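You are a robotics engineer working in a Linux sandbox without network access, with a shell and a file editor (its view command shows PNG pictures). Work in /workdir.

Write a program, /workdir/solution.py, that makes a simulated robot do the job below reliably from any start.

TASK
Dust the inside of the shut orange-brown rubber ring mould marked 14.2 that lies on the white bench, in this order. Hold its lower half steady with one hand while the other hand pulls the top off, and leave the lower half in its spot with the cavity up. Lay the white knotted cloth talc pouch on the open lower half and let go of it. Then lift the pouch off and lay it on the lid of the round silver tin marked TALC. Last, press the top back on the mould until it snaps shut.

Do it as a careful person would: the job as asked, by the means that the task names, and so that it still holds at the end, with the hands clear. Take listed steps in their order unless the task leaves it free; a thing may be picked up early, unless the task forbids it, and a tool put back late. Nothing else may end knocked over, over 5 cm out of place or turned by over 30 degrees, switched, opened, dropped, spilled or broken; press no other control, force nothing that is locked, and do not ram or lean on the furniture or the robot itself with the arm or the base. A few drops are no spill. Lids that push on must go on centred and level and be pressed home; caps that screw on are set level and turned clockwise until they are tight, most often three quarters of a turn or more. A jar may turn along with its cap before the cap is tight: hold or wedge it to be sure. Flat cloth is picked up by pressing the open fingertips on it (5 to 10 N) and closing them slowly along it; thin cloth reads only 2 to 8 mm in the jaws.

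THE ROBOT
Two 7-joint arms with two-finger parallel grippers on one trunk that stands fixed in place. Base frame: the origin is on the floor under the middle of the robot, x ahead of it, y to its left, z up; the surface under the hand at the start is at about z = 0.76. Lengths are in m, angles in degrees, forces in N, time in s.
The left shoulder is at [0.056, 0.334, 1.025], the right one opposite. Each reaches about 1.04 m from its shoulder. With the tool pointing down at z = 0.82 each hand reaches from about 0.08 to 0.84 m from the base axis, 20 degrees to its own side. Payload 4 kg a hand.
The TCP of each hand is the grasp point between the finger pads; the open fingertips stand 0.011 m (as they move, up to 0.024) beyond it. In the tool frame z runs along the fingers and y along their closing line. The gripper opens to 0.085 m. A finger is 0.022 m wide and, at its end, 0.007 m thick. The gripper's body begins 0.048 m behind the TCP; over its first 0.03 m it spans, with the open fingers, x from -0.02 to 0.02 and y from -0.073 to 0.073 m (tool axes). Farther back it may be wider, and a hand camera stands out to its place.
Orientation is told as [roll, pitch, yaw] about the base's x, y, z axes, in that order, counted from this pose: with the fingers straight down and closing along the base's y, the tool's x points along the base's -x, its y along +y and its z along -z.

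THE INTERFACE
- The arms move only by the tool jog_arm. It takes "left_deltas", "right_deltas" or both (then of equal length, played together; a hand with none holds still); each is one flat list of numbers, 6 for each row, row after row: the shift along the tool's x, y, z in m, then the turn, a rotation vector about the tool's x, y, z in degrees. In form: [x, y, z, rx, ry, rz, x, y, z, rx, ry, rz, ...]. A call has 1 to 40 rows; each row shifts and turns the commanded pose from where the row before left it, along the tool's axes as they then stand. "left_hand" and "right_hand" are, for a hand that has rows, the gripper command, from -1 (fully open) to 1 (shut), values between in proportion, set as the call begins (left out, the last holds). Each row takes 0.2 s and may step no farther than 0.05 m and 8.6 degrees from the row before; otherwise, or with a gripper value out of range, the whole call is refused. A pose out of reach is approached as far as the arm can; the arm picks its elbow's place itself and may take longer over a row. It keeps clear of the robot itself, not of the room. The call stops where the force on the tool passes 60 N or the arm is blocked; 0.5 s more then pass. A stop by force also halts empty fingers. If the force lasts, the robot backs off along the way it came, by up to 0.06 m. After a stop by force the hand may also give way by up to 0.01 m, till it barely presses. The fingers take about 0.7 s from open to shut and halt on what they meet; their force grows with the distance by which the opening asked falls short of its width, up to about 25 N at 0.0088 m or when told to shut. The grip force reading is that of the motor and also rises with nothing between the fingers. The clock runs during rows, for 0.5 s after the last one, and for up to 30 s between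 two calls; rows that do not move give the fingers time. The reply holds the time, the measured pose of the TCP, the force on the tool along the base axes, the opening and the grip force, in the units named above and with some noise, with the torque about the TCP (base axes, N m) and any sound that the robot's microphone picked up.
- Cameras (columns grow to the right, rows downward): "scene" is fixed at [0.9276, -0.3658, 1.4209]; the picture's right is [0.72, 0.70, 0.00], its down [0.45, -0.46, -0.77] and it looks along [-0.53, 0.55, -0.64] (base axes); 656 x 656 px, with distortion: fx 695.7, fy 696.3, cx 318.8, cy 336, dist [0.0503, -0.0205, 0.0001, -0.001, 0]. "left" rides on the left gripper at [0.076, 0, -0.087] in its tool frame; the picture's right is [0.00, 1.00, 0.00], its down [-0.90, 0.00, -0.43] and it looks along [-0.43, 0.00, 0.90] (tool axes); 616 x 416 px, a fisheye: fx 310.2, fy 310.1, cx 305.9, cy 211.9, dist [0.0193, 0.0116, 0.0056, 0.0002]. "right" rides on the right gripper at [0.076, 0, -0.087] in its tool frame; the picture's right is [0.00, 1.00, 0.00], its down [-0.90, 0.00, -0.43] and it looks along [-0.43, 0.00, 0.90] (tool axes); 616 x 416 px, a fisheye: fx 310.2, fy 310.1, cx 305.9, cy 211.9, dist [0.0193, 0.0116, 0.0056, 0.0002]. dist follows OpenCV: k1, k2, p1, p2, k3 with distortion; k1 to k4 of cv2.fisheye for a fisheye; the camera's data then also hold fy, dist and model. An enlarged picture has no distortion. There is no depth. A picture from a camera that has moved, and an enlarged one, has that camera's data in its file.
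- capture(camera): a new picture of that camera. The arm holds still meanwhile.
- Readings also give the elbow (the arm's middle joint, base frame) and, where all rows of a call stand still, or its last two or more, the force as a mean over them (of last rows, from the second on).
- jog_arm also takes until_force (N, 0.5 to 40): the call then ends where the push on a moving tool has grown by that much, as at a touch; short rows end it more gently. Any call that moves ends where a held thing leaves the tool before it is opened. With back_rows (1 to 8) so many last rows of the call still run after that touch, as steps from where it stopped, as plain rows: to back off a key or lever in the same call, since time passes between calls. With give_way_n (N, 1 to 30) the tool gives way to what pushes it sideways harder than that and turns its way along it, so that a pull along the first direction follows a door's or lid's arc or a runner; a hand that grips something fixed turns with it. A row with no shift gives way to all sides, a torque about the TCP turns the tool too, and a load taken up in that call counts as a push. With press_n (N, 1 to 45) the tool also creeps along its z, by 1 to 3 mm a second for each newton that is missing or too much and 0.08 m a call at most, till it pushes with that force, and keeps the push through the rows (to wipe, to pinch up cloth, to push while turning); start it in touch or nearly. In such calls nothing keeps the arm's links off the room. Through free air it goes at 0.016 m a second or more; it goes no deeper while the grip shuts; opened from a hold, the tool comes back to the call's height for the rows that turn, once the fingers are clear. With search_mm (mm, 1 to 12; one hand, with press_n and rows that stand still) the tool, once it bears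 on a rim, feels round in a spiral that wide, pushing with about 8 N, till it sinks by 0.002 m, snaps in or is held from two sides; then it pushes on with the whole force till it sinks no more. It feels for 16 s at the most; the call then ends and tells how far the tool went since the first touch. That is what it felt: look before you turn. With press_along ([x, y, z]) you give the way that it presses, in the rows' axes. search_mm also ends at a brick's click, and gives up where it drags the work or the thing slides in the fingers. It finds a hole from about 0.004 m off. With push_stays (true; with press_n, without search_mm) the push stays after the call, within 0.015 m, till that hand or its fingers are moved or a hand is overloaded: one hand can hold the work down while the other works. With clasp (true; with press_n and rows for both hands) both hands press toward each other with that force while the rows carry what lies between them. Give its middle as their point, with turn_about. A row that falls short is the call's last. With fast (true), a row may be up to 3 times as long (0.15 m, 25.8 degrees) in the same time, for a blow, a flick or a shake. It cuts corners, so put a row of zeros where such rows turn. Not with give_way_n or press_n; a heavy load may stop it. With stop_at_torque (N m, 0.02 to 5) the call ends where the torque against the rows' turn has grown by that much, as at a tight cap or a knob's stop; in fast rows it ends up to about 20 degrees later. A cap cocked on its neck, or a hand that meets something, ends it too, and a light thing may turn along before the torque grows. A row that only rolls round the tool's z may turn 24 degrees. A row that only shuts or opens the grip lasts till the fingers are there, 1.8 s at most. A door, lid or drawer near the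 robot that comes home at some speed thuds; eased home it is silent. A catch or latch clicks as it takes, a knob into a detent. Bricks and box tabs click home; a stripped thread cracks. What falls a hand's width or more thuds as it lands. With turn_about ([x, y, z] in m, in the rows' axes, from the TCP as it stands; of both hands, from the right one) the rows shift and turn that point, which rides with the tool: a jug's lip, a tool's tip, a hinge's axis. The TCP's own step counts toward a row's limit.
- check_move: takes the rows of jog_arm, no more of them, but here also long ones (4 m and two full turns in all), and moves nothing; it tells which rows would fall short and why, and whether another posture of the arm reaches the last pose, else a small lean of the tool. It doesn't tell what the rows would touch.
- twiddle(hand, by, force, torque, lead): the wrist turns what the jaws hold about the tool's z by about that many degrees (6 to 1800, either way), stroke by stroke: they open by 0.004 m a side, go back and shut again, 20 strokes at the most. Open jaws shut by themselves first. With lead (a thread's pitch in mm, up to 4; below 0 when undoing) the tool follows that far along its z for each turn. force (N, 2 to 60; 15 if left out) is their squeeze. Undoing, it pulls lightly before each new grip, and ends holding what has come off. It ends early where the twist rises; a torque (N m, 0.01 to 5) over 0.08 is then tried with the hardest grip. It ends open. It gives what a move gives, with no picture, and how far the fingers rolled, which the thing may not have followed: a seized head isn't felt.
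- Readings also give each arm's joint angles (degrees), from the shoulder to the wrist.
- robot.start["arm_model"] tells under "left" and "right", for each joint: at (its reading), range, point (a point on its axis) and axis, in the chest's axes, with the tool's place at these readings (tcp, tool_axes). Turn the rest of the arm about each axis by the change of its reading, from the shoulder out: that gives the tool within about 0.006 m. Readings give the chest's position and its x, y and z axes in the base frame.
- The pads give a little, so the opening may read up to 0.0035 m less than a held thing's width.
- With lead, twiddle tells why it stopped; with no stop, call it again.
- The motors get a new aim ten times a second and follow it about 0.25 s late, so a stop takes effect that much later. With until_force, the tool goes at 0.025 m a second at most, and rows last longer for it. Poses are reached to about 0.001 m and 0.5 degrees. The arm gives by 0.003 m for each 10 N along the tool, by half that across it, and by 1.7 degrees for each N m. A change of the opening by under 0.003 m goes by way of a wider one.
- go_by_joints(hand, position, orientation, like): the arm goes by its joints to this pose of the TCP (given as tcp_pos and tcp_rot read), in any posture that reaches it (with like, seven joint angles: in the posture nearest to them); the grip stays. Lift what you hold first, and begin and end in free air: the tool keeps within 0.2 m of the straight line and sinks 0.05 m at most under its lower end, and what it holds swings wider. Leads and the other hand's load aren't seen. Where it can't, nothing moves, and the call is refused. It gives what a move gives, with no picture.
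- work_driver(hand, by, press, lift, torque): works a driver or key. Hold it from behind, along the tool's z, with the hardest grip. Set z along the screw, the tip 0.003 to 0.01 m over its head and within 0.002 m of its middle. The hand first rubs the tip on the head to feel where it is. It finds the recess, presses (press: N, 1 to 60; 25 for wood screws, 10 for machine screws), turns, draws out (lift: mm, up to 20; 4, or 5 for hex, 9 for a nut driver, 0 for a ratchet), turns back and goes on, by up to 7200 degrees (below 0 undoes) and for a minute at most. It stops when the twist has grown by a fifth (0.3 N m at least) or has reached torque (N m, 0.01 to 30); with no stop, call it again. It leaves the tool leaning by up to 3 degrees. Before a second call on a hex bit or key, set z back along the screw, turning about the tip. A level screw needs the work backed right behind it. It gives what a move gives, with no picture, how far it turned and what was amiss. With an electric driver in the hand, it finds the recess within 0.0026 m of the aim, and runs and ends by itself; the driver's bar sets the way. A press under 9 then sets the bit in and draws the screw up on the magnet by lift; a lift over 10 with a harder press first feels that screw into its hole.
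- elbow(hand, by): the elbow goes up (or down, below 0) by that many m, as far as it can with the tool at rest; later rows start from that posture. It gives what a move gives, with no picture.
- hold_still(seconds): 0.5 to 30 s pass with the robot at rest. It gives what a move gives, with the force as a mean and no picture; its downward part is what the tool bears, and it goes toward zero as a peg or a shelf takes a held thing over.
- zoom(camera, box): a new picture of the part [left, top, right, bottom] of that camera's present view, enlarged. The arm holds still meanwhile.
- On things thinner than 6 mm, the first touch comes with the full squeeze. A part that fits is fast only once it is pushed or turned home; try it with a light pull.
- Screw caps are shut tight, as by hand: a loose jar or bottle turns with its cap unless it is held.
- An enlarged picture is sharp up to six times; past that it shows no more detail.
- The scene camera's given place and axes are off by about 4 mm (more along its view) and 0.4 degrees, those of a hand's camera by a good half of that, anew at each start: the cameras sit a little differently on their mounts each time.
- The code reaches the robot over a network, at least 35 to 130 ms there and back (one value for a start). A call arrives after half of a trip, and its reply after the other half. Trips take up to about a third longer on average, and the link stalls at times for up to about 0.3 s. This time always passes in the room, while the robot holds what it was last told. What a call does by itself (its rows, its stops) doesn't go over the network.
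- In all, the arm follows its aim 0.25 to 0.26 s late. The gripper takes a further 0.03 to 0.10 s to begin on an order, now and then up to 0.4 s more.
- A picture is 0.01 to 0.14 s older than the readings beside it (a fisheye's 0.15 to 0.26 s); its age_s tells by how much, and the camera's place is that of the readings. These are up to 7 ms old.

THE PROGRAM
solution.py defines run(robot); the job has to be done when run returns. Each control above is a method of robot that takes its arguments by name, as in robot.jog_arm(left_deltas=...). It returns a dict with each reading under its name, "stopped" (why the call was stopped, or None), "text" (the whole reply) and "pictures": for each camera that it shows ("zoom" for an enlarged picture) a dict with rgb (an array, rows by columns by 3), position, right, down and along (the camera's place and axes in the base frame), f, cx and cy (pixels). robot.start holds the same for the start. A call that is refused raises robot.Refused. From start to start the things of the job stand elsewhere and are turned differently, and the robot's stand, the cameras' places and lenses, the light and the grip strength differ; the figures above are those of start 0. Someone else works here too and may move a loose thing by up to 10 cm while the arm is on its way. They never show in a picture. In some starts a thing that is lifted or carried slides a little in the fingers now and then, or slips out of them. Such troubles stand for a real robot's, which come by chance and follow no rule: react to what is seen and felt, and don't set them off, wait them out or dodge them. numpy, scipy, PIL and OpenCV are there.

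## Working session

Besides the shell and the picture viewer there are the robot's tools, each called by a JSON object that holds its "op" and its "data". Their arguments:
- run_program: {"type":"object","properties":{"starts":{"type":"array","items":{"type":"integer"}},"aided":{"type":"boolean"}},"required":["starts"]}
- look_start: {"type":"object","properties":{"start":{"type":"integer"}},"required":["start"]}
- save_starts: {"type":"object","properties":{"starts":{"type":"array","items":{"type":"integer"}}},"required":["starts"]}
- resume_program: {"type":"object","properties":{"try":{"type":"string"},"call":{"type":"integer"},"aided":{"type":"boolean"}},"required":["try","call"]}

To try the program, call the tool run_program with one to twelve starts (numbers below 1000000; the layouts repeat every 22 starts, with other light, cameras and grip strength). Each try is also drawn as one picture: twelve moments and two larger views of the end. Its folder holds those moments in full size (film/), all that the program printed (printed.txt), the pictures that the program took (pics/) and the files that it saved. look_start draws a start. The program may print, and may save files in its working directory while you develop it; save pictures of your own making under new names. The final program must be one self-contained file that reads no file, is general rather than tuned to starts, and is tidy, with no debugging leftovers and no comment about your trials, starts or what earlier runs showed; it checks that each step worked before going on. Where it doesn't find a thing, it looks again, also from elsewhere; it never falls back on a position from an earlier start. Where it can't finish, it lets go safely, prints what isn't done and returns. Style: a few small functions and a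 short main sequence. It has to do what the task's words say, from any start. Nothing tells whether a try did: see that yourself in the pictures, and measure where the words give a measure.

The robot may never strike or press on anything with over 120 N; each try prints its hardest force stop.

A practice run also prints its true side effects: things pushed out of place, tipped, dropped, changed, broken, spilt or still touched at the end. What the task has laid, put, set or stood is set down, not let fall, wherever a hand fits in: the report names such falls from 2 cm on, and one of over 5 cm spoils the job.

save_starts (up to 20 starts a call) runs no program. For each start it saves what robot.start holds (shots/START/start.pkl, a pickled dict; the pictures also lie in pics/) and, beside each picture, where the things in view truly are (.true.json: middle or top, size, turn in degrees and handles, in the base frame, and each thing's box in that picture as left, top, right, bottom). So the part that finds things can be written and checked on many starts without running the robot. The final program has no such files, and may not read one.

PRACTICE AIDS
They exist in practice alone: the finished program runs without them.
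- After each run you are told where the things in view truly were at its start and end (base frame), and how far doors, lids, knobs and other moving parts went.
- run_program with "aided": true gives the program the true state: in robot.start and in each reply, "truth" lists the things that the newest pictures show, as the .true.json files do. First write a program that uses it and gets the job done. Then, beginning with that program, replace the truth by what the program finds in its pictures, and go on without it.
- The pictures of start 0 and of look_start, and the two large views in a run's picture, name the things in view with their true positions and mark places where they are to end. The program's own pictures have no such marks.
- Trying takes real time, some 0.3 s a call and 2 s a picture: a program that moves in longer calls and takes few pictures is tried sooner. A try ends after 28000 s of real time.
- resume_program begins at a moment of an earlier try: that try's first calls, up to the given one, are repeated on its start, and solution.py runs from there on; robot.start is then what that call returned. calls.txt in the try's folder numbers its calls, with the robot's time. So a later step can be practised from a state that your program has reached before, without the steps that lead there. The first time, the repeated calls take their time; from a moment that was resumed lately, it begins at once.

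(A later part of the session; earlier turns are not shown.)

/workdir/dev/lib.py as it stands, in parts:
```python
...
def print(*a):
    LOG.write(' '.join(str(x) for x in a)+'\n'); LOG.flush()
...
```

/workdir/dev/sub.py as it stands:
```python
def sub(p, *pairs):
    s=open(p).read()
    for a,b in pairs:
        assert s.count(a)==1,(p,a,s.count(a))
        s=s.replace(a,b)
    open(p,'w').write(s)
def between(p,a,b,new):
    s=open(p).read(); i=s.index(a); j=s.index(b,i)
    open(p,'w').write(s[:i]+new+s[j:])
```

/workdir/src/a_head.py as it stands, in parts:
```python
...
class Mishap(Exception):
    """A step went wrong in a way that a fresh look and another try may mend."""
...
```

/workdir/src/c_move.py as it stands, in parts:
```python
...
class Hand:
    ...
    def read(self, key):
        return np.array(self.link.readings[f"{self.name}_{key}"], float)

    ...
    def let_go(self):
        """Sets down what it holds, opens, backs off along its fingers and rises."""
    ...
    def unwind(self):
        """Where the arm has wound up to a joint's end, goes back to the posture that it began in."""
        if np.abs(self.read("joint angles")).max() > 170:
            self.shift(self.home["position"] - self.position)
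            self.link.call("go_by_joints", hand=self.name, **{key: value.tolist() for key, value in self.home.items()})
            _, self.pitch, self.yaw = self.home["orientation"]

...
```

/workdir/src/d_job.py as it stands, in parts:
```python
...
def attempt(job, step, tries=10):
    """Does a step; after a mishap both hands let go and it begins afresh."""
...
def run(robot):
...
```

View /workdir/view/a.png

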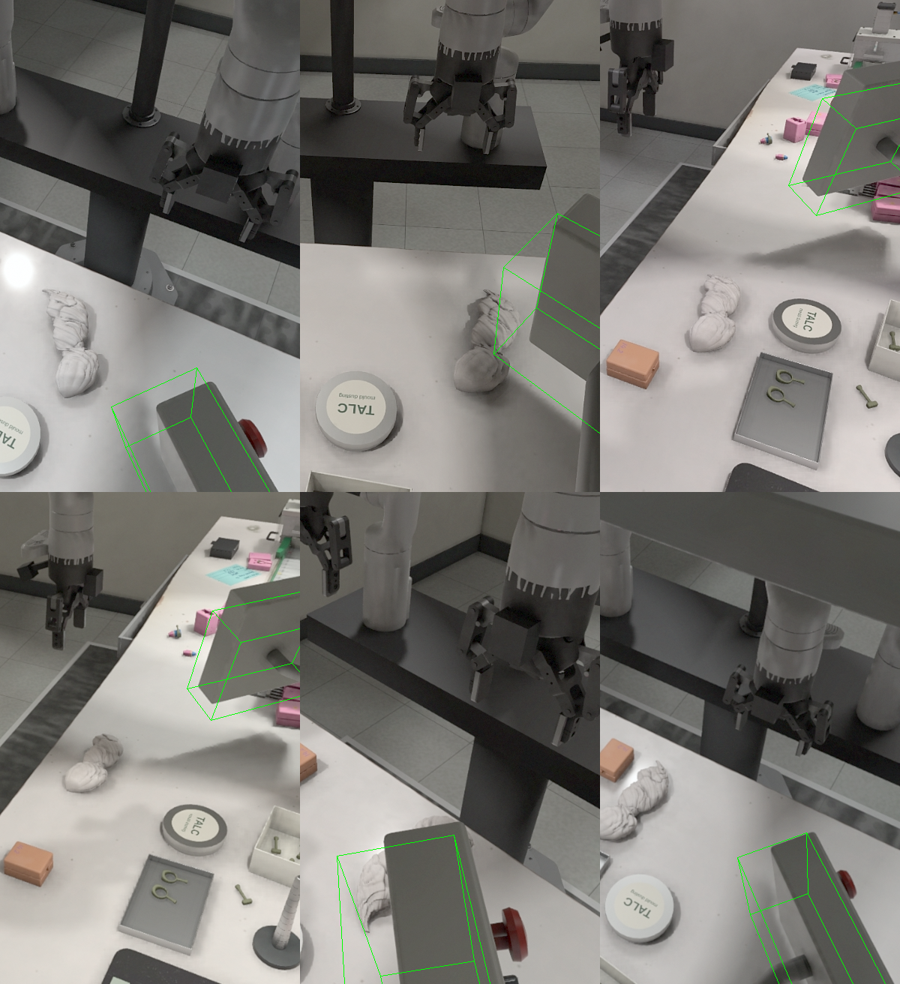

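```bash
cd /workdir && cat src/a_head.py src/b_see.py
```

```text
"""Dust the ring mould: open it, lay the talc pouch on it, put the pouch on the tin, shut it.

The right hand steadies the lower half while the left pulls the top off and lays it aside.
The left hand carries the pouch, and the right hand presses the top back on.
Lengths are in m and angles in degrees; places are in the base frame, heights count from the bench.
"""
import re
from collections import namedtuple
from contextlib import suppress

import cv2
import numpy as np
from scipy.optimize import least_squares
from scipy.spatial.transform import Rotation

BENCH = 0.76
LENGTH, WIDTH, HALF, BEVEL = 0.068, 0.050, 0.0175, 0.0025  # one half of the mould
POUCH_LENGTH, POUCH_WIDTH = 0.185, 0.052
LID_RADIUS, LABEL_RADIUS, TIN_HEIGHT = 0.056, 0.040, 0.023
OPEN, FINGER_WIDTH = 0.085, 0.022
CAMERA = np.array([0.076, 0.0, -0.087])  # in the tool's axes
REACH = 0.9  # how far out the hands work
CLEAR, CARRY = 0.13, 0.10  # heights at which an empty hand, and the pouch's drooping ends, pass over everything
HOVER = 0.02  # the top is carried this far over the lower half: more than it can slide in the fingers
UP = np.array([0.0, 0.0, 1.0])

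# A thing's middle, the heading of its long side, the height of its upper face and its tilt.
Place = namedtuple("Place", "xy yaw height tilt", defaults=(0.0, 0.0))


class Mishap(Exception):
    """A step went wrong in a way that a fresh look and another try may mend."""


def check(condition, problem):
    if not condition:
        raise Mishap(problem)


def heading(yaw):
    return np.array([np.cos(np.radians(yaw)), np.sin(np.radians(yaw))])


def bearing(xy):
    return np.degrees(np.arctan2(xy[1], xy[0]))


def nearest_turn(yaw, wanted, period=180):
    """The angle nearest to `wanted` that differs from `yaw` by whole periods."""
    return wanted + (yaw - wanted + period / 2) % period - period / 2


def gap(a, b):
    return float(np.linalg.norm(np.subtract(a, b)))


def above(xy, height):
    return np.append(xy, BENCH + height)


# ---------------------------------------------------------------- seeing

def lens(picture):
    matrix = np.array([[picture["f"], 0, picture["cx"]], [0, picture["fy"], picture["cy"]], [0, 0, 1.0]])
    return matrix, np.array(picture["dist"], float), np.array([picture[key] for key in ("right", "down", "along")])


def to_pixels(picture, points):
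    matrix, dist, axes = lens(picture)
    local = (points - picture["position"]) @ axes.T
    off_axis = np.hypot(local[..., 0], local[..., 1]) + 1e-9
    angle = np.arctan2(off_axis, local[..., 2])
    scale = angle * np.polyval([*dist[::-1], 1], angle ** 2) / off_axis
    return local[..., :2] * scale[..., None] * matrix.diagonal()[:2] + matrix[:2, 2]


def to_rays(picture, pixels):
    matrix, dist, axes = lens(picture)
    flat = cv2.fisheye.undistortPoints(pixels[:, None].astype(float), matrix, dist)[:, 0]
    return np.column_stack([flat, np.ones(len(flat))]) @ axes


def on_plane(picture, rays, height):
    eye = picture["position"]
    return eye[:2] + rays[:, :2] * (BENCH + height - eye[2]) / np.minimum(rays[:, 2:], -1e-3)


def grid_around(middle, half, cell):
    steps = cell * np.arange(-round(half / cell), round(half / cell) + 1)
    return np.dstack(np.meshgrid(middle[0] + steps, middle[1] + steps, indexing="ij"))


def top_view(picture, image, grid, height):
    """What `image` shows at the grid's places, were they at that height."""
    pixels = to_pixels(picture, np.dstack([grid, np.full(grid.shape[:2], BENCH + height)]))
    return cv2.remap(image, pixels.astype(np.float32), None, cv2.INTER_LINEAR)


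def blur(image, sigma):
    return cv2.GaussianBlur(image.astype(np.float32), (0, 0), sigma)


def correlate(image, pattern):
    return cv2.filter2D(image, -1, pattern, borderType=cv2.BORDER_CONSTANT)


def orange(rgb):
    """The mould's colour. Dark places must show more of it than glaring ones: the shadows beside it are tinted."""
    red, green, blue = cv2.split(blur(rgb, 0.7))
    total = red + green + blue + 12
    warmth, bright = (red - blue) / total, np.percentile(total, 70)
    warmth -= np.median(warmth[total >= bright])
    hue = (green - blue) / np.maximum(red - blue, 1)
    needed = np.interp(total / bright, [0.6, 0.85], [0.14, 0.075])
    core = np.uint8((warmth > needed) & (hue > 0.08) & (hue < 0.62) & (total > 60))
    core = cv2.morphologyEx(core, cv2.MORPH_OPEN, np.ones((3, 3)))
    return cv2.dilate(core, np.ones((5, 5))) & (warmth > np.minimum(needed, 0.09)) & (total > 60)


def black(rgb):
    value = blur(rgb.max(2), 1)
    return cv2.morphologyEx(np.uint8(value < 0.27 * np.percentile(value, 75)), cv2.MORPH_OPEN, np.ones((5, 5)))


def orange_rims(picture):
    """For each orange patch in reach, the rays to its rim, save where a finger or the frame cuts it."""
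    mask = orange(picture["rgb"])
    hidden = cv2.dilate(black(picture["rgb"]) & (1 - mask), np.ones((7, 7)))
    hidden[:2], hidden[-2:], hidden[:, :2], hidden[:, -2:] = 1, 1, 1, 1
    for contour in cv2.findContours(mask, cv2.RETR_EXTERNAL, cv2.CHAIN_APPROX_NONE)[0]:
        pixels = contour[:, 0][hidden[contour[:, 0, 1], contour[:, 0, 0]] == 0]
        if cv2.contourArea(contour) > 500 and len(pixels) > 60:
            rays = to_rays(picture, pixels)
            rim = on_plane(picture, rays, HALF)
            if np.linalg.norm(rim, axis=1).max() < REACH and 0.04 < np.ptp(rim, axis=0).max() < 0.2:
                yield rays


CORNERS = np.array(list(np.ndindex(2, 2, 2))) * 2 - 1
ROUNDING = np.array([step / np.linalg.norm(step) for step in np.ndindex(3, 3, 3) if any(step)])


def outside(picture, rays, block, thickness):
    """How far each ray passes outside the outline of a bevelled block."""
    shape = CORNERS[:, None] * (np.array([LENGTH, WIDTH, thickness]) / 2 - BEVEL + BEVEL * ROUNDING)
    turn = Rotation.from_euler("xz", [block.tilt, block.yaw], degrees=True)
    points = turn.apply(shape.reshape(-1, 3)) + above(block.xy, block.height - thickness / 2)
    flat = on_plane(picture, points - picture["position"], HALF)
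    hull = flat[cv2.convexHull(np.float32(flat), returnPoints=False)[:, 0]]
    sides = np.roll(hull, -1, 0) - hull
    normals = sides[:, ::-1] * [1, -1] / np.linalg.norm(sides, axis=1, keepdims=True)
    return (on_plane(picture, rays, HALF) @ normals.T - (hull * normals).sum(1)).max(1)


def fit_block(picture, rays, height, thickness, free=3):
    """The block whose outline follows the rays, and its misfit. `free` 4 fits its height too, 5 its tilt."""
    rim = on_plane(picture, rays, height - thickness / 2)
    middle = (rim.min(0) + rim.max(0)) / 2

    def block(values):
        x, y, yaw, lift, tilt = np.pad(values, (0, 5 - free))
        return Place(middle + [x / 1000, y / 1000], yaw, height + lift / 1000, tilt)

    fits = [least_squares(lambda values: 1000 * outside(picture, rays, block(values), thickness),
                          [0, 0, yaw, 0, 0][:free], loss="soft_l1", f_scale=0.4, max_nfev=30) for yaw in (-50, 10, 70)]
    best = min(fits, key=lambda fit: fit.cost)
    return block(best.x), np.minimum(np.abs(best.fun), 4).mean() / 1000


def fine_detail(rgb):
    grey = np.log(rgb.mean(2) + 10)
    return blur(grey, 1) - blur(grey, 2.2)


def shows_cavity(picture, half):
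    """Whether the middle of a half shows sharp detail: the cavity has it, the plain top has not."""
    return top_view(picture, fine_detail(picture["rgb"]), grid_around(half.xy, 0.012, 0.0005), HALF).std() > 0.025


def find_shut_mould(picture):
    """The shut mould at the height that it seems to have, or None."""
    for rays in sorted(orange_rims(picture), key=len, reverse=True):
        block, misfit = fit_block(picture, rays, 2 * HALF, 2 * HALF, free=4)
        if misfit < 0.001 and abs(block.height - 2 * HALF) < 0.02:
            return block


def find_halves(picture):
    """The lower half and the top where they are shut or lie apart, each None if it is not seen so."""
    lower = top = None
    for rays in sorted(orange_rims(picture), key=len):
        stack, stack_misfit = fit_block(picture, rays, 2 * HALF, 2 * HALF)
        half, half_misfit = fit_block(picture, rays, HALF, HALF)
        if stack_misfit < min(half_misfit, 0.0007) and not shows_cavity(picture, stack):
            lower, top = stack._replace(height=HALF), stack
        elif half_misfit < 0.001 and shows_cavity(picture, half):
            lower = half
        elif half_misfit < 0.001:
            top = half
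    return lower, top


def find_heap(pictures, last_lower):
    """The lower half and the top where they touch, from their joint outline in several pictures; else two Nones."""
    views = [(picture, rays[::3]) for picture in pictures for rays in orange_rims(picture)]
    if len(views) < len(pictures):
        return None, None

    def halves(values):
        return (Place(last_lower.xy + values[0:2] / 1000, last_lower.yaw + values[2], HALF),
                Place(last_lower.xy + values[3:5] / 1000, last_lower.yaw + values[5], values[6] / 1000, values[7]))

    def misses(values):
        return 1000 * np.hstack([np.min([outside(*view, half, HALF) for half in halves(values)], 0) for view in views])

    rim = np.vstack([on_plane(*view, HALF) for view in views])
    away = 1000 * (rim.min(0) + rim.max(0) - 2 * last_lower.xy)
    poses = [(1000 * HALF, 0), (1500 * HALF, 25), (1500 * HALF, -25), (2000 * HALF, 0)]
    best = min((least_squares(misses, [0, 0, 0, *away, 0, *pose], loss="soft_l1", f_scale=0.4, max_nfev=30)
                for pose in poses), key=lambda fit: fit.cost)
    return halves(best.x) if np.abs(best.fun).mean() < 1.2 else (None, None)


def whitish(rgb):
    colour = blur(rgb, 1.5) + 10
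    bright = colour.sum(2)
    colour /= bright[..., None]
    white = np.median(colour[bright >= np.percentile(bright, 60)], axis=0)
    return np.uint8((bright > 0.18 * np.percentile(bright, 85)) & (np.abs(colour - white).sum(2) < 0.14))


def raised_cloth(pictures, grid):
    """Where the pictures' fine detail is white and agrees best at a height well above the bench."""
    heights = np.arange(0, 0.09, 0.0025)
    details = [np.tanh(fine_detail(picture["rgb"]) / 0.02) for picture in pictures]
    matches = []
    for height in heights:
        a, b, c = (top_view(picture, detail, grid, height) for picture, detail in zip(pictures, details))
        weakest = np.min([blur(a * b, 3), blur(b * c, 3), blur(c * a, 3)], 0)
        matches.append(3 * weakest / (blur(a * a + b * b + c * c, 3) + 0.03))
    height, match = heights[np.argmax(matches, 0)], np.max(matches, 0)
    white = top_view(pictures[0], whitish(pictures[0]["rgb"]), grid, height)
    return (match > 0.4) & (match > matches[0] + 0.25) & (height > 0.018) & (white > 0)


def outside_pouch(offsets, yaw):
    along = np.maximum(np.abs(offsets @ heading(yaw)) - (POUCH_LENGTH - POUCH_WIDTH) / 2, 0)
    return np.hypot(along, offsets @ heading(yaw + 90)) - POUCH_WIDTH / 2


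def find_pouch(pictures, near, cell=0.0015):
    """The pouch-shaped heap of folds in three pictures, or None."""
    grid = grid_around(near, 0.24, cell)
    raised, bare_tin = raised_cloth(pictures, grid), find_tin(pictures[0], near)
    if bare_tin:  # its lid is pale and raised too
        raised &= np.linalg.norm(grid - bare_tin.xy, axis=2) > LID_RADIUS + 0.01
    cloth, spots = blur(raised, 1)[::2, ::2], grid[::2, ::2].reshape(-1, 2)
    nearby, best = np.linalg.norm(spots - near, axis=1) < 0.16, (0, 0, 0)
    for yaw in range(0, 180, 6):
        distance = outside_pouch(grid_around([0, 0], 0.12, 2 * cell), yaw)
        inside, around = distance < 0, (distance > 0.008) & (distance < 0.025)
        scores = correlate(cloth, inside / inside.sum() - around / around.sum()).ravel() * nearby
        best = max(best, (scores.max(), yaw, scores.argmax()))
    score, yaw, middle = best[0], best[1], spots[best[2]]
    if score < 0.45:
        return None
    for _ in range(3):
        mine = raised & (outside_pouch(grid - middle, yaw) < 0.008)
        middle = grid[mine].mean(0)
        yaw = bearing(np.linalg.eigh(np.cov(grid[mine].T))[1][:, 1])
    return Place(middle, yaw)


def find_tin(picture, near, cell=0.0015):
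    """Where edges run round both the lid's rim and its label, or None."""
    grid = grid_around(near, 0.24, cell)
    view = top_view(picture, picture["rgb"], grid, TIN_HEIGHT)
    slopes = [np.gradient(np.log(blur(plane, 1) + 10)) for plane in cv2.split(view)]
    edges = sum((along_x + 1j * along_y) ** 2 for along_x, along_y in slopes)
    edges /= np.abs(edges) + 0.0002
    x, y = cv2.split(grid_around([0, 0], LID_RADIUS + 0.006, cell))
    scores = []
    for radius in (LID_RADIUS, LABEL_RADIUS):
        ring = np.exp(-((np.hypot(x, y) - radius) / 0.002) ** 2)
        ring = ring / ring.sum() * np.exp(2j * np.arctan2(y, x))
        scores.append(correlate(edges.real, ring.real) + correlate(edges.imag, ring.imag))
    score = (np.minimum(*scores) + np.mean(scores, 0)) / 2
    if score.max() > 0.58:
        return Place(grid.reshape(-1, 2)[score.argmax()], 0, TIN_HEIGHT)
```

```bash
cd /workdir && cat src/c_move.py src/d_job.py; cat dev/build.sh
```

```text
# ---------------------------------------------------------------- moving

def tool_axes(pitch, yaw, roll=0.0):
    return Rotation.from_euler("xyz", [roll, pitch, yaw], degrees=True).as_matrix() @ np.diag([-1.0, 1.0, -1.0])


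def tip_reach(width):
    """How far the fingertips stand beyond the TCP: they advance on an arc as they shut."""
    return 0.057 * np.sqrt(1 - (width / 0.114 - 0.094) ** 2) - 0.0323


def grip_point(xy, lowest, pitch, yaw, width):
    """The TCP that has the fingertips over `xy` at this opening, their lowest corner at the height `lowest`."""
    tips = above(xy, lowest + FINGER_WIDTH / 2 * abs(np.sin(np.radians(pitch))))
    return tips - tool_axes(pitch, yaw)[:, 2] * tip_reach(width)


class Link:
    """Passes calls to the robot; keeps the newest readings and what the mould's catch last sounded like."""

    def __init__(self, robot):
        self.robot, self.readings, self.shut = robot, dict(robot.start), True

    def call(self, control, **arguments):
        reply = getattr(self.robot, control)(**arguments)
        self.readings.update(reply)
        for sound in re.findall(r"\b(snap|pop)\b", " ".join(re.findall(r"heard:.*", reply["text"]))):
            self.shut = sound == "snap"
        return reply


class Hand:
    """One arm with its gripper and camera. Its yaw counts on past 180, so the wrist turns the way it can."""

    def __init__(self, link, name):
        self.link, self.name = link, name
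        self.home = {"position": self.position, "orientation": self.read("tcp_rot"), "like": self.read("joint angles")}
        _, self.pitch, self.yaw = self.home["orientation"]
        self.camera_shift = np.zeros(3)

    def read(self, key):
        return np.array(self.link.readings[f"{self.name}_{key}"], float)

    @property
    def position(self):
        return self.read("tcp_pos")

    @property
    def axes(self):
        roll, pitch, yaw = self.read("tcp_rot")
        return tool_axes(pitch, yaw, roll)

    @property
    def width(self):
        return float(self.read("gripper_width"))

    def jog(self, rows, **options):
        """Plays rows; returns why they were stopped, if they were."""
        for first in range(0, len(rows), 40):
            options[f"{self.name}_deltas"] = np.ravel(rows[first:first + 40]).tolist()
            stopped = self.link.call("jog_arm", **options)["stopped"]
            if stopped:
                return stopped

    def move(self, position, pitch=None, yaw=None, step=0.035, within=0.012):
        """Goes in a straight line through free air, `step` to a row."""
        pitch, yaw = (self.pitch if pitch is None else pitch), (self.yaw if yaw is None else yaw)
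        shift, axes, rows = position - self.position, self.axes, []
        legs = int(abs(yaw - self.yaw) // 150) + 1
        for leg_pitch, leg_yaw in np.linspace([self.pitch, self.yaw], [pitch, yaw], legs + 1)[1:]:
            turn = Rotation.from_matrix(axes.T @ tool_axes(leg_pitch, leg_yaw)).as_rotvec(degrees=True)
            count = int(max(np.linalg.norm(shift) / legs / step, np.linalg.norm(turn) / 8)) + 1
            for _ in range(count):
                rows.append([*(axes.T @ shift / legs / count), *(turn / count)])
                axes = axes @ Rotation.from_rotvec(turn / count, degrees=True).as_matrix()
        stopped = self.jog(rows + [[0] * 6])
        _, self.pitch, reached = self.read("tcp_rot")
        self.yaw = nearest_turn(reached, (self.yaw + yaw) / 2, 360)
        check(not stopped, f"the {self.name} hand was {stopped}")
        check(gap(self.position, position) < within, f"the {self.name} hand fell short of its aim")
        self.pitch, self.yaw = pitch, yaw

    def settle(self, position, pitch=None, yaw=None, step=0.02, within=0.0007):
        """Moves, then works off what is left of the error."""
        for _ in range(5):
            self.move(position, pitch, yaw, step)
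            if gap(self.position, position) < within:
                break

    def shift(self, by, step=0.02, **options):
        count = int(np.linalg.norm(by) / step) + 1
        return self.jog([[*(self.axes.T @ by / count), 0, 0, 0]] * count, **options)

    def touch_down(self, depth):
        """Sinks until it meets something; tells whether it did."""
        return bool(self.shift(-depth * UP, 0.002, until_force=3))

    def creep(self, position):
        """Covers the last stretch to a grip slowly, and stops at any touch."""
        check(not self.shift(position - self.position, 0.004, until_force=4), f"the {self.name} hand met something")

    def grip(self, *widths):
        for width in widths:
            self.jog([[0] * 6], **{f"{self.name}_hand": float(np.clip(1 - 2 * width / OPEN, -1, 1))})

    def holds(self, thinnest, thickest):
        return thinnest < self.width < thickest and self.read("finger_force") > 3

    def rise(self, height):
        if self.position[2] < BENCH + height - 0.005:
            self.move(above(self.position[:2], height))

    def let_go(self):
        """Sets down what it holds, opens, backs off along its fingers and rises."""
        spare = self.position[2] - BENCH - 0.015
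        if self.holds(0.003, OPEN) and spare > 0.006:
            self.touch_down(spare)
        if self.width < OPEN - 0.003:
            self.grip(OPEN)
        if self.position[2] < BENCH + 0.09:
            self.shift(0.005 * UP - 0.04 * self.axes[:, 2])
        self.rise(CLEAR)

    def unwind(self):
        """Where the arm has wound up to a joint's end, goes back to the posture that it began in."""
        if np.abs(self.read("joint angles")).max() > 170:
            self.shift(self.home["position"] - self.position)
            self.link.call("go_by_joints", hand=self.name, **{key: value.tolist() for key, value in self.home.items()})
            _, self.pitch, self.yaw = self.home["orientation"]

    def look(self):
        self.link.call("hold_still", seconds=0.6)  # a picture is older than its readings: the arm must be at rest
        picture = self.link.call("capture", camera=self.name)["pictures"][self.name]
        return {**picture, "position": picture["position"] + self.axes @ self.camera_shift}

    def look_from(self, xy, height, pitch, yaw):
        """A picture with the TCP at that height and the camera straight over `xy`."""
        self.rise(min(height, CLEAR))
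        self.move(above(xy - (tool_axes(pitch, yaw) @ CAMERA)[:2], height), pitch, yaw, within=0.04)
        return self.look()


# ---------------------------------------------------------------- finding the things

class Job:
    """The two hands, and where the things were last seen."""

    def __init__(self, robot):
        self.link = Link(robot)
        self.left, self.right = Hand(self.link, "left"), Hand(self.link, "right")
        self.lower = self.top = self.pouch = self.tin = self.pouch_home = None

    def side(self):
        """The direction across the mould, toward the robot's left."""
        return heading(self.lower.yaw + 90)

    def park(self, hand):
        """Takes a hand up and out to its own side of the mould, where it is not in the other's way."""
        outward = 1 if hand is self.left else -1
        if outward * (hand.position[1] - self.lower.xy[1]) < 0.28:
            hand.rise(CLEAR)
            yaw, out = (180, 0.3) if hand is self.left else (-90, 0.42)
            hand.move(above(self.lower.xy + [-0.04, outward * out], 0.18), 0, yaw)


def search(look_at, places, name):
    """Looks at one place after another, and follows a find until it is seen from close by."""
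    for near in places:
        for _ in range(3):
            found = look_at(near)
            if not found:
                break
            if gap(found.xy, near) < 0.04:
                return found
            near = found.xy
    raise Mishap(f"the {name} was not found")


def survey_mould(job):
    """Finds the shut mould, then sees it from opposite sides: the mean is its place, the rest the camera's error."""
    right = job.right

    def look_at(near, yaw=0, height=0.14):
        return find_shut_mould(right.look_from(near - 0.04 * heading(yaw), height, 0, yaw))

    rough = search(look_at, np.array([[0.5, -0.1], [0.4, -0.2], [0.4, 0.0], [0.62, -0.2], [0.62, 0.0]]), "mould")
    first, second = (look_at(rough.xy, yaw, 0.105) for yaw in (0, -180))
    check(first and second and gap(first.xy, second.xy) < 0.015, "the mould is no longer where it was")
    middle = (first.xy + second.xy) / 2
    right.camera_shift += right.axes.T @ (above(middle, 2 * HALF) - above(second.xy, second.height))
    job.lower = Place(middle, nearest_turn(second.yaw, 0), HALF)
    job.top = job.lower._replace(height=2 * HALF)


def locate_mould(job):
    """Finds both halves from above with the right hand."""
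    def view(xy, height=0.14):
        return job.right.look_from(xy, height, 0, -90)

    def look_at(near):
        lower, top = find_halves(view(near + [0, 0.02]))
        if not lower and not top:
            lower, top = find_heap([view(near + eye) for eye in ([-0.09, 0], [0, 0.09], [0.09, 0])], job.lower)
        if not lower or not top:
            lower, top = find_halves(view(near, 0.26))
        if lower and top:
            job.top = top._replace(yaw=nearest_turn(top.yaw, job.top.yaw))
            return lower._replace(yaw=nearest_turn(lower.yaw, job.lower.yaw))

    job.park(job.left)
    job.lower = search(look_at, job.lower.xy + [[0, 0], [0, 0.1], [0.08, 0], [0, -0.1]], "mould")


def look_ahead(job, near, offset):
    """A picture from the left hand, which leans the more the farther out it looks."""
    pitch = np.interp(near[0], [0.45, 0.6], [15, 30])
    job.park(job.right)
    return job.left.look_from(near + offset + [0.005 * (30 - pitch), 0], 0.16, pitch, 180)


def vantages(job, last, spread):
    """Where a thing was last seen, then places spread over the bench round the mould."""
    return ([last.xy] if last else []) + list(job.lower.xy + np.array(spread))


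def locate_pouch(job):
    def look_at(near):
        offsets = [[-0.04, 0], [-0.08, 0.025], [-0.08, -0.025]]
        return find_pouch([look_ahead(job, near, offset) for offset in offsets], near)

    spread = [[0.02, 0.18], [0.02, 0.34], [0.14, 0.16], [0.12, 0.0], [0.0, -0.05]]
    job.pouch = search(look_at, vantages(job, job.pouch, spread), "pouch")
    job.pouch_home = job.pouch_home or job.pouch


def locate_tin(job):
    def look_at(near):
        return find_tin(look_ahead(job, near, [-0.06, 0]), near)

    spread = [[0.18, 0.16], [0.18, 0.0], [0.05, 0.3], [0.03, 0.13], [0.26, 0.2]]
    job.tin = search(look_at, vantages(job, job.tin, spread), "tin")


def patch(xy, yaw, length, width):
    """Points that fill a rectangle round `xy`."""
    steps = np.array(list(np.ndindex(13, 5))) / [12, 4] - 0.5
    return xy + steps * [length, width] @ [heading(yaw), heading(yaw + 90)]


def reach_over(points, half):
    local = (points - half.xy) @ np.transpose([heading(half.yaw), heading(half.yaw + 90)])
    return (np.abs(local) < [LENGTH / 2, WIDTH / 2]).all(1).any()


def grip_spot(job, thing, yaw, leeway):
    """The spot nearest to a thing's middle where the fingers get lowest, and the height of what is under them."""
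    def floor(xy):
        sweep = patch(xy, yaw, OPEN + 0.018, FINGER_WIDTH + 0.006)
        if job.tin and np.linalg.norm(sweep - job.tin.xy, axis=1).min() < LID_RADIUS:
            return TIN_HEIGHT
        return HALF * any(reach_over(sweep, half) for half in (job.lower, job.top) if half is not thing)

    shifts = sorted(np.arange(-leeway, leeway + 0.001, 0.005), key=abs)
    spot = min((thing.xy + shift * heading(thing.yaw + 90) for shift in shifts), key=floor)
    return spot, floor(spot)


# ---------------------------------------------------------------- the mould

def grip_half(hand):
    """Shuts gently, and only as far as gives the full force: the fingers would strike a half that slipped out."""
    hand.grip(LENGTH + 0.003, LENGTH - 0.001, LENGTH - 0.009)


def holds_half(hand):
    return hand.holds(LENGTH - 0.005, LENGTH + 0.003)


def lay_top_aside(job, hand):
    """Carries the top, which hovers over the lower half, to the right of it and sets it down."""
    held = hand.position[:2] - job.top.xy
    height = hand.position[2] - BENCH
    hand.move(above(job.lower.xy - 0.065 * job.side() + held, height), step=0.015)
    hand.move(above(job.lower.xy - 0.11 * job.side() + held, height - HOVER / 2), step=0.015)
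    hand.let_go()


def confirm_mould(job):
    """Checks that the right hand sees the shut mould's outline where it should be."""
    picture = job.right.look()
    misses = [np.abs(outside(picture, rays, job.top, 2 * HALF)).mean() for rays in orange_rims(picture)]
    check(min(misses, default=1) < 0.0025, "the mould is no longer where it was")


def pull_top_off(job):
    """The right hand grips the lower half's ends from the side, the left the top's from above, and pulls."""
    left, right = job.left, job.right
    middle, yaw, side = job.lower.xy, job.lower.yaw, np.append(job.side(), 0)
    hold = grip_point(middle - 0.0215 * job.side(), 0.001, 60, yaw - 90, LENGTH)
    pull = grip_point(middle + 0.002 * job.side(), HALF + 0.003, -18, yaw + 270, LENGTH)
    right.move(hold - 0.05 * side + 0.05 * UP, 60, yaw - 90)
    left.move(pull + 0.06 * side + 0.12 * UP, -18, yaw + 270)
    confirm_mould(job)
    right.move(hold - 0.03 * side + 0.006 * UP)
    left.move(pull + 0.012 * side + 0.04 * UP)
    right.creep(hold + 0.002 * UP)
    left.creep(pull)
    confirm_mould(job)
    right.settle(hold)
    left.settle(pull)
    grip_half(left)
    right.grip(LENGTH + 0.003)
    for squeeze in (0.0015, 0.005):  # the pads reach past the parting line, so they squeeze no harder than they must
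        left.move(pull - 0.004 * UP, step=0.003)  # pressed down, the catch cannot spring while the right hand shuts
        right.grip(LENGTH - squeeze)
        check(holds_half(left) and right.width > LENGTH - 0.001, "the hands missed the mould")
        left.shift(0.01 * UP, 0.0016)
        if not job.link.shut:
            break
    left.move(pull + HOVER * UP, step=0.003)
    check(holds_half(left) and right.width > LENGTH - 0.001, "the top did not come off")
    right.let_go()
    job.park(right)
    lay_top_aside(job, left)


def grip_top(job):
    """The right hand takes the top by its ends from above, beside the lower half if it can, else over it."""
    right, top = job.right, job.top
    xy, floor = grip_spot(job, top, top.yaw, 0.01)
    grip = grip_point(xy, floor + 0.004, 0, top.yaw - 90, LENGTH)
    right.move(grip + 0.04 * UP, 0, top.yaw - 90)
    right.creep(grip + 0.002 * UP)
    right.settle(grip)
    grip_half(right)
    check(holds_half(right), "the hand missed the top")


def top_in_the_way(job):
    return reach_over(patch(job.top.xy, job.top.yaw, LENGTH + 0.014, WIDTH + 0.014), job.lower)


def open_mould(job):
    """Gets the top off the lower half, whether it is shut or just rests on it, and onto the bench beside it."""
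    if job.lower:
        locate_mould(job)
    else:
        survey_mould(job)
    if not top_in_the_way(job):
        return
    if gap(job.top.xy, job.lower.xy) < 0.003:
        pull_top_off(job)
    else:
        grip_top(job)
        job.right.shift((2 * HALF + HOVER - job.top.height) * UP, 0.004)
        lay_top_aside(job, job.right)
    locate_mould(job)
    check(not top_in_the_way(job), "the top still rests on the lower half")


def aim_top(job):
    """Sees the held top and the lower half in one picture; gives the TCP's place and yaw that seat the top."""
    right = job.right
    picture, hand_xy = right.look(), right.position[:2]
    rims = sorted(orange_rims(picture), key=lambda rays: gap(on_plane(picture, rays, 2 * HALF).mean(0), hand_xy))
    check(holds_half(right) and len(rims) > 1, "the two halves are not both in view")
    top, top_misfit = fit_block(picture, rims[0], right.position[2] - BENCH - 0.007, HALF, free=5)
    lower, lower_misfit = fit_block(picture, rims[1], HALF, HALF)
    check(top_misfit < 0.0015 and abs(top.tilt) < 6, "the top is askew in the fingers")
    check(lower_misfit < 0.001 and gap(lower.xy, job.lower.xy) < 0.01, "the lower half is no longer where it was")
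    turn = nearest_turn(lower.yaw - top.yaw, 0)
    offset = Rotation.from_euler("z", turn, degrees=True).apply(right.position - above(top.xy, top.height))
    return above(lower.xy, 2 * HALF) + offset, nearest_turn(right.read("tcp_rot")[2], right.yaw, 360) + turn


def shut_mould(job):
    right = job.right
    open_mould(job)
    grip_top(job)
    right.shift((HALF + HOVER) * UP)
    job.link.shut = False
    beside = np.append(job.lower.xy - 0.065 * job.side(), right.position[2])
    for _ in range(3):
        right.move(beside, 0, job.lower.yaw - 90, step=0.015)
        seat, yaw = aim_top(job)
        right.move(seat + HOVER * UP, 0, yaw, step=0.015)
        right.settle(seat + 0.01 * UP)
        check(right.touch_down(0.02) and holds_half(right), "the top did not meet the lower half")
        right.jog([[0] * 6] * 6, press_n=14)
        if job.link.shut:
            break
        right.shift(HOVER * UP, 0.004)
    check(job.link.shut, "the top did not snap on")
    right.grip(OPEN)
    locate_mould(job)
    check(job.link.shut and gap(job.top.xy, job.lower.xy) < 0.003, "the mould did not stay shut")


# ---------------------------------------------------------------- the pouch

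def holds_pouch(hand):
    return hand.holds(0.004, 0.045)


def pick_pouch(job):
    """Pinches the pouch in the middle; gives the TCP's height over what the pouch lay on."""
    left = job.left
    locate_pouch(job)
    yaw = nearest_turn(job.pouch.yaw, bearing(job.pouch.xy))
    xy, floor = grip_spot(job, job.pouch, yaw + 90, 0.03)
    lean = np.interp(gap(xy, 0), [0.5, 0.7], [30, 42])
    grip = np.append(xy, grip_point(xy, floor + 0.004, lean, 180 + yaw, 0.012)[2])
    left.move(grip + 0.06 * UP - 0.03 * np.append(heading(yaw), 0), lean, 180 + yaw)
    if left.shift(grip - left.position, 0.004, until_force=4):
        left.shift(0.004 * UP)
    left.grip(0)
    check(holds_pouch(left), "the hand missed the pouch")
    return grip[2] - BENCH - floor


def lower_pouch(job, goal, resting):
    """Carries the held pouch over `goal` and lowers it until it bears; tells whether that was at the goal's height."""
    left = job.left
    left.move(above(left.position[:2], CARRY), step=0.015)
    check(holds_pouch(left), "the pouch slipped out")
    left.move(above(goal.xy, CARRY), yaw=180 + nearest_turn(goal.yaw, bearing(goal.xy)), step=0.02)
    job.pouch = goal
    check(holds_pouch(left), "the pouch slipped out")
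    left.move(above(goal.xy, resting + 0.05), step=0.01)
    left.touch_down(0.05)
    return left.position[2] - BENCH - resting > goal.height - 0.005


def carry_pouch(job, goal):
    """Lays the pouch on `goal` and lets go of it; if nothing is felt there, where it first lay."""
    resting = pick_pouch(job)
    landed = lower_pouch(job, goal, resting)
    if not landed:
        lower_pouch(job, job.pouch_home, resting)
    job.left.grip(OPEN)
    job.left.rise(CLEAR)
    check(landed, "there was nothing under the pouch")


def lay_pouch_on(job, target):
    for _ in range(2):
        carry_pouch(job, target)
        locate_pouch(job)
        if gap(job.pouch.xy, target.xy) < 0.02:
            return
    raise Mishap("the pouch does not lie squarely on it")


def uncover(job, locate):
    """Finds a thing; if the pouch may be hiding it, that goes back to where it first lay."""
    try:
        locate(job)
    except Mishap:
        locate_pouch(job)
        carry_pouch(job, job.pouch_home)
        locate(job)


def dust_mould(job):
    uncover(job, locate_mould)
    lay_pouch_on(job, job.lower)


def put_pouch_on_tin(job):
    uncover(job, locate_tin)
    lay_pouch_on(job, job.tin._replace(yaw=bearing(job.tin.xy - job.lower.xy)))


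# ---------------------------------------------------------------- the job

def attempt(job, step, tries=10):
    """Does a step; after a mishap both hands let go and it begins afresh."""
    for _ in range(tries):
        try:
            step(job)
            return True
        except (Mishap, job.link.robot.Refused) as problem:
            print(f"{step.__name__}: {problem}")
        for hand in (job.left, job.right):
            with suppress(Mishap, job.link.robot.Refused):
                hand.let_go()
                hand.unwind()
    return False


def run(robot):
    job = Job(robot)
    steps = {"pull the top off": open_mould, "lay the pouch on the lower half": dust_mould,
             "lay the pouch on the tin": put_pouch_on_tin, "press the top back on": shut_mould}
    for done, step in enumerate(steps.values()):
        if not attempt(job, step):
            print("Not done:", "; ".join(list(steps)[done:]))
            return
    print("Done.")
cd /workdir; cat src/a_head.py src/b_see.py src/c_move.py src/d_job.py > solution.py
if [ "$1" = spy ]; then cat dev/spy.py >> solution.py; fi
python3 -m pyflakes solution.py 2>/dev/null; python3 -c "import ast;ast.parse(open('solution.py').read())"; wc -l solution.py
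```

```bash
cd /workdir && ls; ls runs | tail -30; ls dev; cat dev/sub.py; ls shots | head -50
```

```text
dev
pics
runs
shots
solution.py
src
start0
view
028_start1006
029_start1006
030_start1005
030_start1006
031_start1005
032_start1005
033_start1002
033_start1006
034_start1002
034_start1006
034_start18
035_start2000
035_start2001
035_start2002
035_start2003
035_start2004
035_start2005
036_start2000
036_start2002
037_start1002
037_start1006
038_start2006
038_start2007
038_start2008
038_start2009
038_start2010
038_start2011
038_start2012
038_start2013
039_start2011
build.sh
collect.py
data.py
e1.py
e2.py
e3.py
e4.py
e5.py
e6.py
e7.py
e8.py
exp.sh
final_v1.py
final_v2.py
last.sh
last_spy.py
lg.sh
lib.py
log.sh
mont.py
moved.py
panel.py
pops.py
spy.py
st.py
sub.py
sum.sh
t1.py
t10.py
t11.py
t12.py
t13.py
t14.py
t15.py
t16.py
t17.py
t18.py
t19.py
t2.py
t3.py
t4.py
t5.py
t6.py
t7.py
t8.py
t9.py
tab.py
vis.py
def sub(p, *pairs):
    s=open(p).read()
    for a,b in pairs:
        assert s.count(a)==1,(p,a,s.count(a))
        s=s.replace(a,b)
    open(p,'w').write(s)
def between(p,a,b,new):
    s=open(p).read(); i=s.index(a); j=s.index(b,i)
    open(p,'w').write(s[:i]+new+s[j:])
0
1
10
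11
12
13
14
15
16
17
18
19
2
20
21
22
23
24
25
26
27
28
29
3
30
31
32
33
34
35
36
37
38
39
4
5
6
7
8
9
```

{"op": "look_start", "data": {"start": 9}}

```text
time: 0.0
left_tcp_pos: [0.4995, 0.2145, 1.0123]
left_tcp_rot: [0.0, 0.0, 0.0]
left_contact_force: [0.3, -0.1, 0.3]
left_torque: [-0.01, 0.01, -0.03]
left_gripper_width: 0.0853
left_finger_force: 0.1
left_joint angles: [-24.5, 38.2, -70.4, 84.5, 36.0, 82.5, 133.5]
left_elbow: [0.2876, 0.4456, 1.3595]
right_tcp_pos: [0.4979, -0.2184, 1.023]
right_tcp_rot: [0.0, -0.1, 0.0]
right_contact_force: [0.0, -0.5, -0.5]
right_torque: [0.01, 0.05, -0.01]
right_gripper_width: 0.0854
right_finger_force: 0.1
right_joint angles: [-21.0, 31.6, -58.4, 83.7, 27.0, 79.6, 141.7]
right_elbow: [0.259, -0.4165, 1.3879]
chest position: [0.0, -0.0001, 1.0249]
chest axes: [[1.0, 0.0, 0.0], [0.0, 1.0, 0.0], [0.0, 0.0, 1.0]]
pictures: runs/040_start9/pics/000_scene.png, runs/040_start9/pics/000_right.png, runs/040_start9/pics/000_left.png
```

View /workdir/runs/040_start9/pics/000_scene.png

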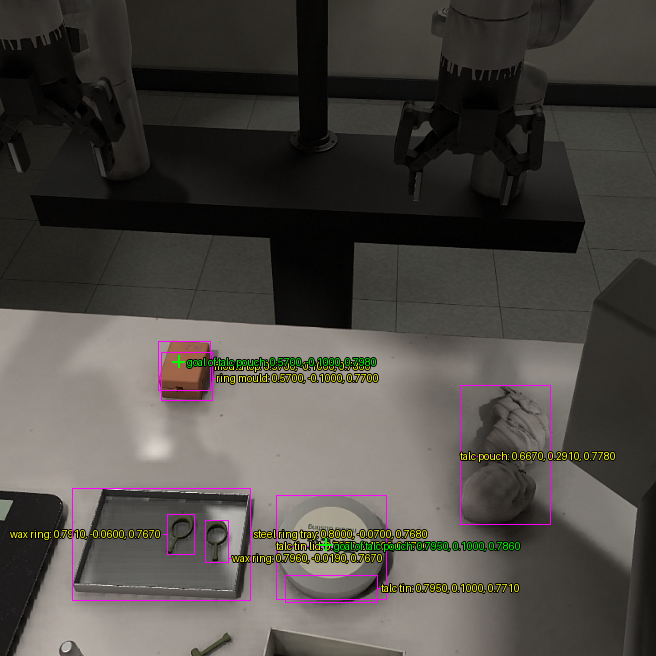

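```bash
cd /workdir && grep -n -i -E "stop|block" runs/038_start2011/calls.txt | head -20; cat runs/038_start2011/printed.txt; cat runs/038_start2013/printed.txt; cat dev/spy.py
```

```text
dust_mould: the left hand was stopped in row 10 (left hand): the force on the tool passed its limit at 60 N (the readings are from after the stop); the commanded pose is now the measured one
dust_mould: the left hand was stopped in row 10 (left hand): the arm was blocked (forearm on something outside); the commanded pose is now the measured one
dust_mould: the left hand was stopped in row 11 (left hand): the arm was blocked; the commanded pose is now the measured one
dust_mould: the left hand was stopped in row 10 (left hand): the arm was blocked (forearm on something outside); the commanded pose is now the measured one
dust_mould: the left hand was stopped in row 11 (left hand): the arm was blocked (forearm on something outside); the commanded pose is now the measured one
dust_mould: the left hand was stopped in row 10 (left hand): the arm was blocked (forearm on something outside); the commanded pose is now the measured one
dust_mould: the left hand was stopped in row 10 (left hand): the arm was blocked (forearm on something outside); the commanded pose is now the measured one
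dust_mould: the left hand was stopped in row 10 (left hand): the arm was blocked (forearm on something outside); the commanded pose is now the measured one
dust_mould: the left hand was stopped in row 10 (left hand): the arm was blocked (forearm on something outside); the commanded pose is now the measured one
dust_mould: the left hand was stopped in row 10 (left hand): the arm was blocked (forearm on something outside); the commanded pose is now the measured one
Not done: lay the pouch on the lower half; lay the pouch on the tin; press the top back on
put_pouch_on_tin: the left hand fell short of its aim
put_pouch_on_tin: the hand missed the pouch
put_pouch_on_tin: the left hand was stopped in row 10 (left hand): the arm was blocked (forearm on something outside); the commanded pose is now the measured one
put_pouch_on_tin: the hand missed the pouch
put_pouch_on_tin: the hand missed the pouch
put_pouch_on_tin: the hand missed the pouch
put_pouch_on_tin: the left hand fell short of its aim
put_pouch_on_tin: the hand missed the pouch
put_pouch_on_tin: the hand missed the pouch
Done.


# ======== dev only
import json as _json
_LOG = open('log.txt', 'w')
def dbg(*a):
    _LOG.write(' '.join(str(x) for x in a) + '\n'); _LOG.flush()
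_NAMES = {'ring mould': 'low', 'mould top': 'top', 'talc pouch': 'pouch', 'talc tin lid': 'tin'}
class Spy:
    def __init__(s, r):
        s.r = r; s.start = r.start; s.Refused = r.Refused; s.T = {}; s.n = 0; s.last = {}; s.pics = []
        s.note(r.start)
    def note(s, rep):
        out = ''
        for t in rep.get('truth', []):
            k = _NAMES.get(t['name'])
            if k and not (k in ('low','top') and t['centre'][0] > 0.74 and t['centre'][1] > 0.4):
                s.T[k] = t
                v = t['centre'] + [t.get('yaw', 0), t.get('tilt', 0)]
                if k not in s.last or np.abs((np.array(v) - s.last[k]) * [1000, 1000, 1000, 1, 1]).max() > 1.5:
                    s.last[k] = v; out += f' {k}={v}'
        return out
    def __getattr__(s, name):
        def call(**k):
            import sys
            rep = getattr(s.r, name)(**k); s.n += 1
            f = sys._getframe(1); chain = []
            while f: chain.append(f.f_code.co_name); f = f.f_back
            chain = [c for c in chain[1:] if c not in ('jog', 'call', '<listcomp>', '<genexpr>', 'look_at', 'search', 'attempt', 'look_from')][:3]
            line = f'{s.n} {"<".join(chain)}'
            for h in ('left', 'right'):
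                if h + '_deltas' in k:
                    line += f' t{rep["time"]} {h[0].upper()} {rep[h+"_tcp_pos"]} {rep[h+"_tcp_rot"]} F{rep[h+"_contact_force"]} w{rep[h+"_gripper_width"]} g{rep[h+"_finger_force"]} J{[round(a) for a in rep.get(h+"_joint angles", [])]}'
            ex = [l for l in rep['text'].split('\n') if not l.startswith(('time', 'left_', 'right_', 'chest', 'left joints', 'right joints'))] if name == 'jog_arm' or 'heard' in rep['text'] else []
            ex = [l for l in ex if not l.startswith('stops so far')]
            ex = ['TOUCH' if 'as much as was asked' in l else l for l in ex]
            dbg(line, ex or '', s.note(rep))
            if name in ('capture', 'zoom'):
                s.pics.append({'n': s.n, 'cam': k['camera'], 'why': chain, 'truth': dict(s.T), 'tag': getattr(Spy, 'tag', '')}); _json.dump(s.pics, open('pics.json', 'w'))
            return rep
        return call
def _wrap(name):
    f = globals()[name]
    def g(*a, **k):
        r = f(*a, **k)
        def fmt(x):
            if isinstance(x, Place): return f'({x.xy[0]:.4f} {x.xy[1]:.4f} yaw {x.yaw:.1f} h {x.height:.4f} t {x.tilt:.1f})'
            if isinstance(x, tuple): return ' '.join(fmt(y) for y in x)
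            return str(x)
        dbg('   >', name, fmt(r))
        return r
    globals()[name] = g
for _n in ('find_shut_mould', 'find_halves', 'find_heap', 'find_pouch', 'find_tin', 'aim_top'): _wrap(_n)
_print = print
def print(*a):
    _print(*a); dbg('PRINT', *a)
_run = run
def run(robot):
    global SPY
    SPY = Spy(robot)
    _run(SPY)
def truth_place(k):
    t = SPY.T[k]; return np.array(t['centre']), t.get('yaw'), t.get('tilt')
```

```bash
cd /workdir && python3 - <<'E'
exec(open('dev/sub.py').read())
sub('src/a_head.py',('''def check(condition, problem):
    if not condition:
        raise Mishap(problem)
''','''class Knock(Mishap):
    """The hand or the arm ran into something."""


def check(condition, problem, kind=Mishap):
    if not condition:
        raise kind(problem)
'''))
sub('src/c_move.py',('''check(not stopped, f"the {self.name} hand was {stopped}")''','''check(not stopped, f"the {self.name} hand was {stopped}", Knock)'''))
between('src/d_job.py','def attempt(','def run(','''def attempt(job, step, tries=10):
    """Does a step; after a mishap both hands let go and it begins afresh, but not after a second knock."""
    knocks = 0
    for _ in range(tries):
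        try:
            step(job)
            return True
        except (Mishap, job.link.robot.Refused) as problem:
            print(f"{step.__name__}: {problem}")
            knocks += isinstance(problem, Knock)
        for hand in (job.left, job.right):
            with suppress(Mishap, job.link.robot.Refused):
                hand.let_go()
                hand.unwind()
        if knocks > 1:
            break
    return False


''')
E
bash dev/build.sh spy
```

```text
861 solution.py
```

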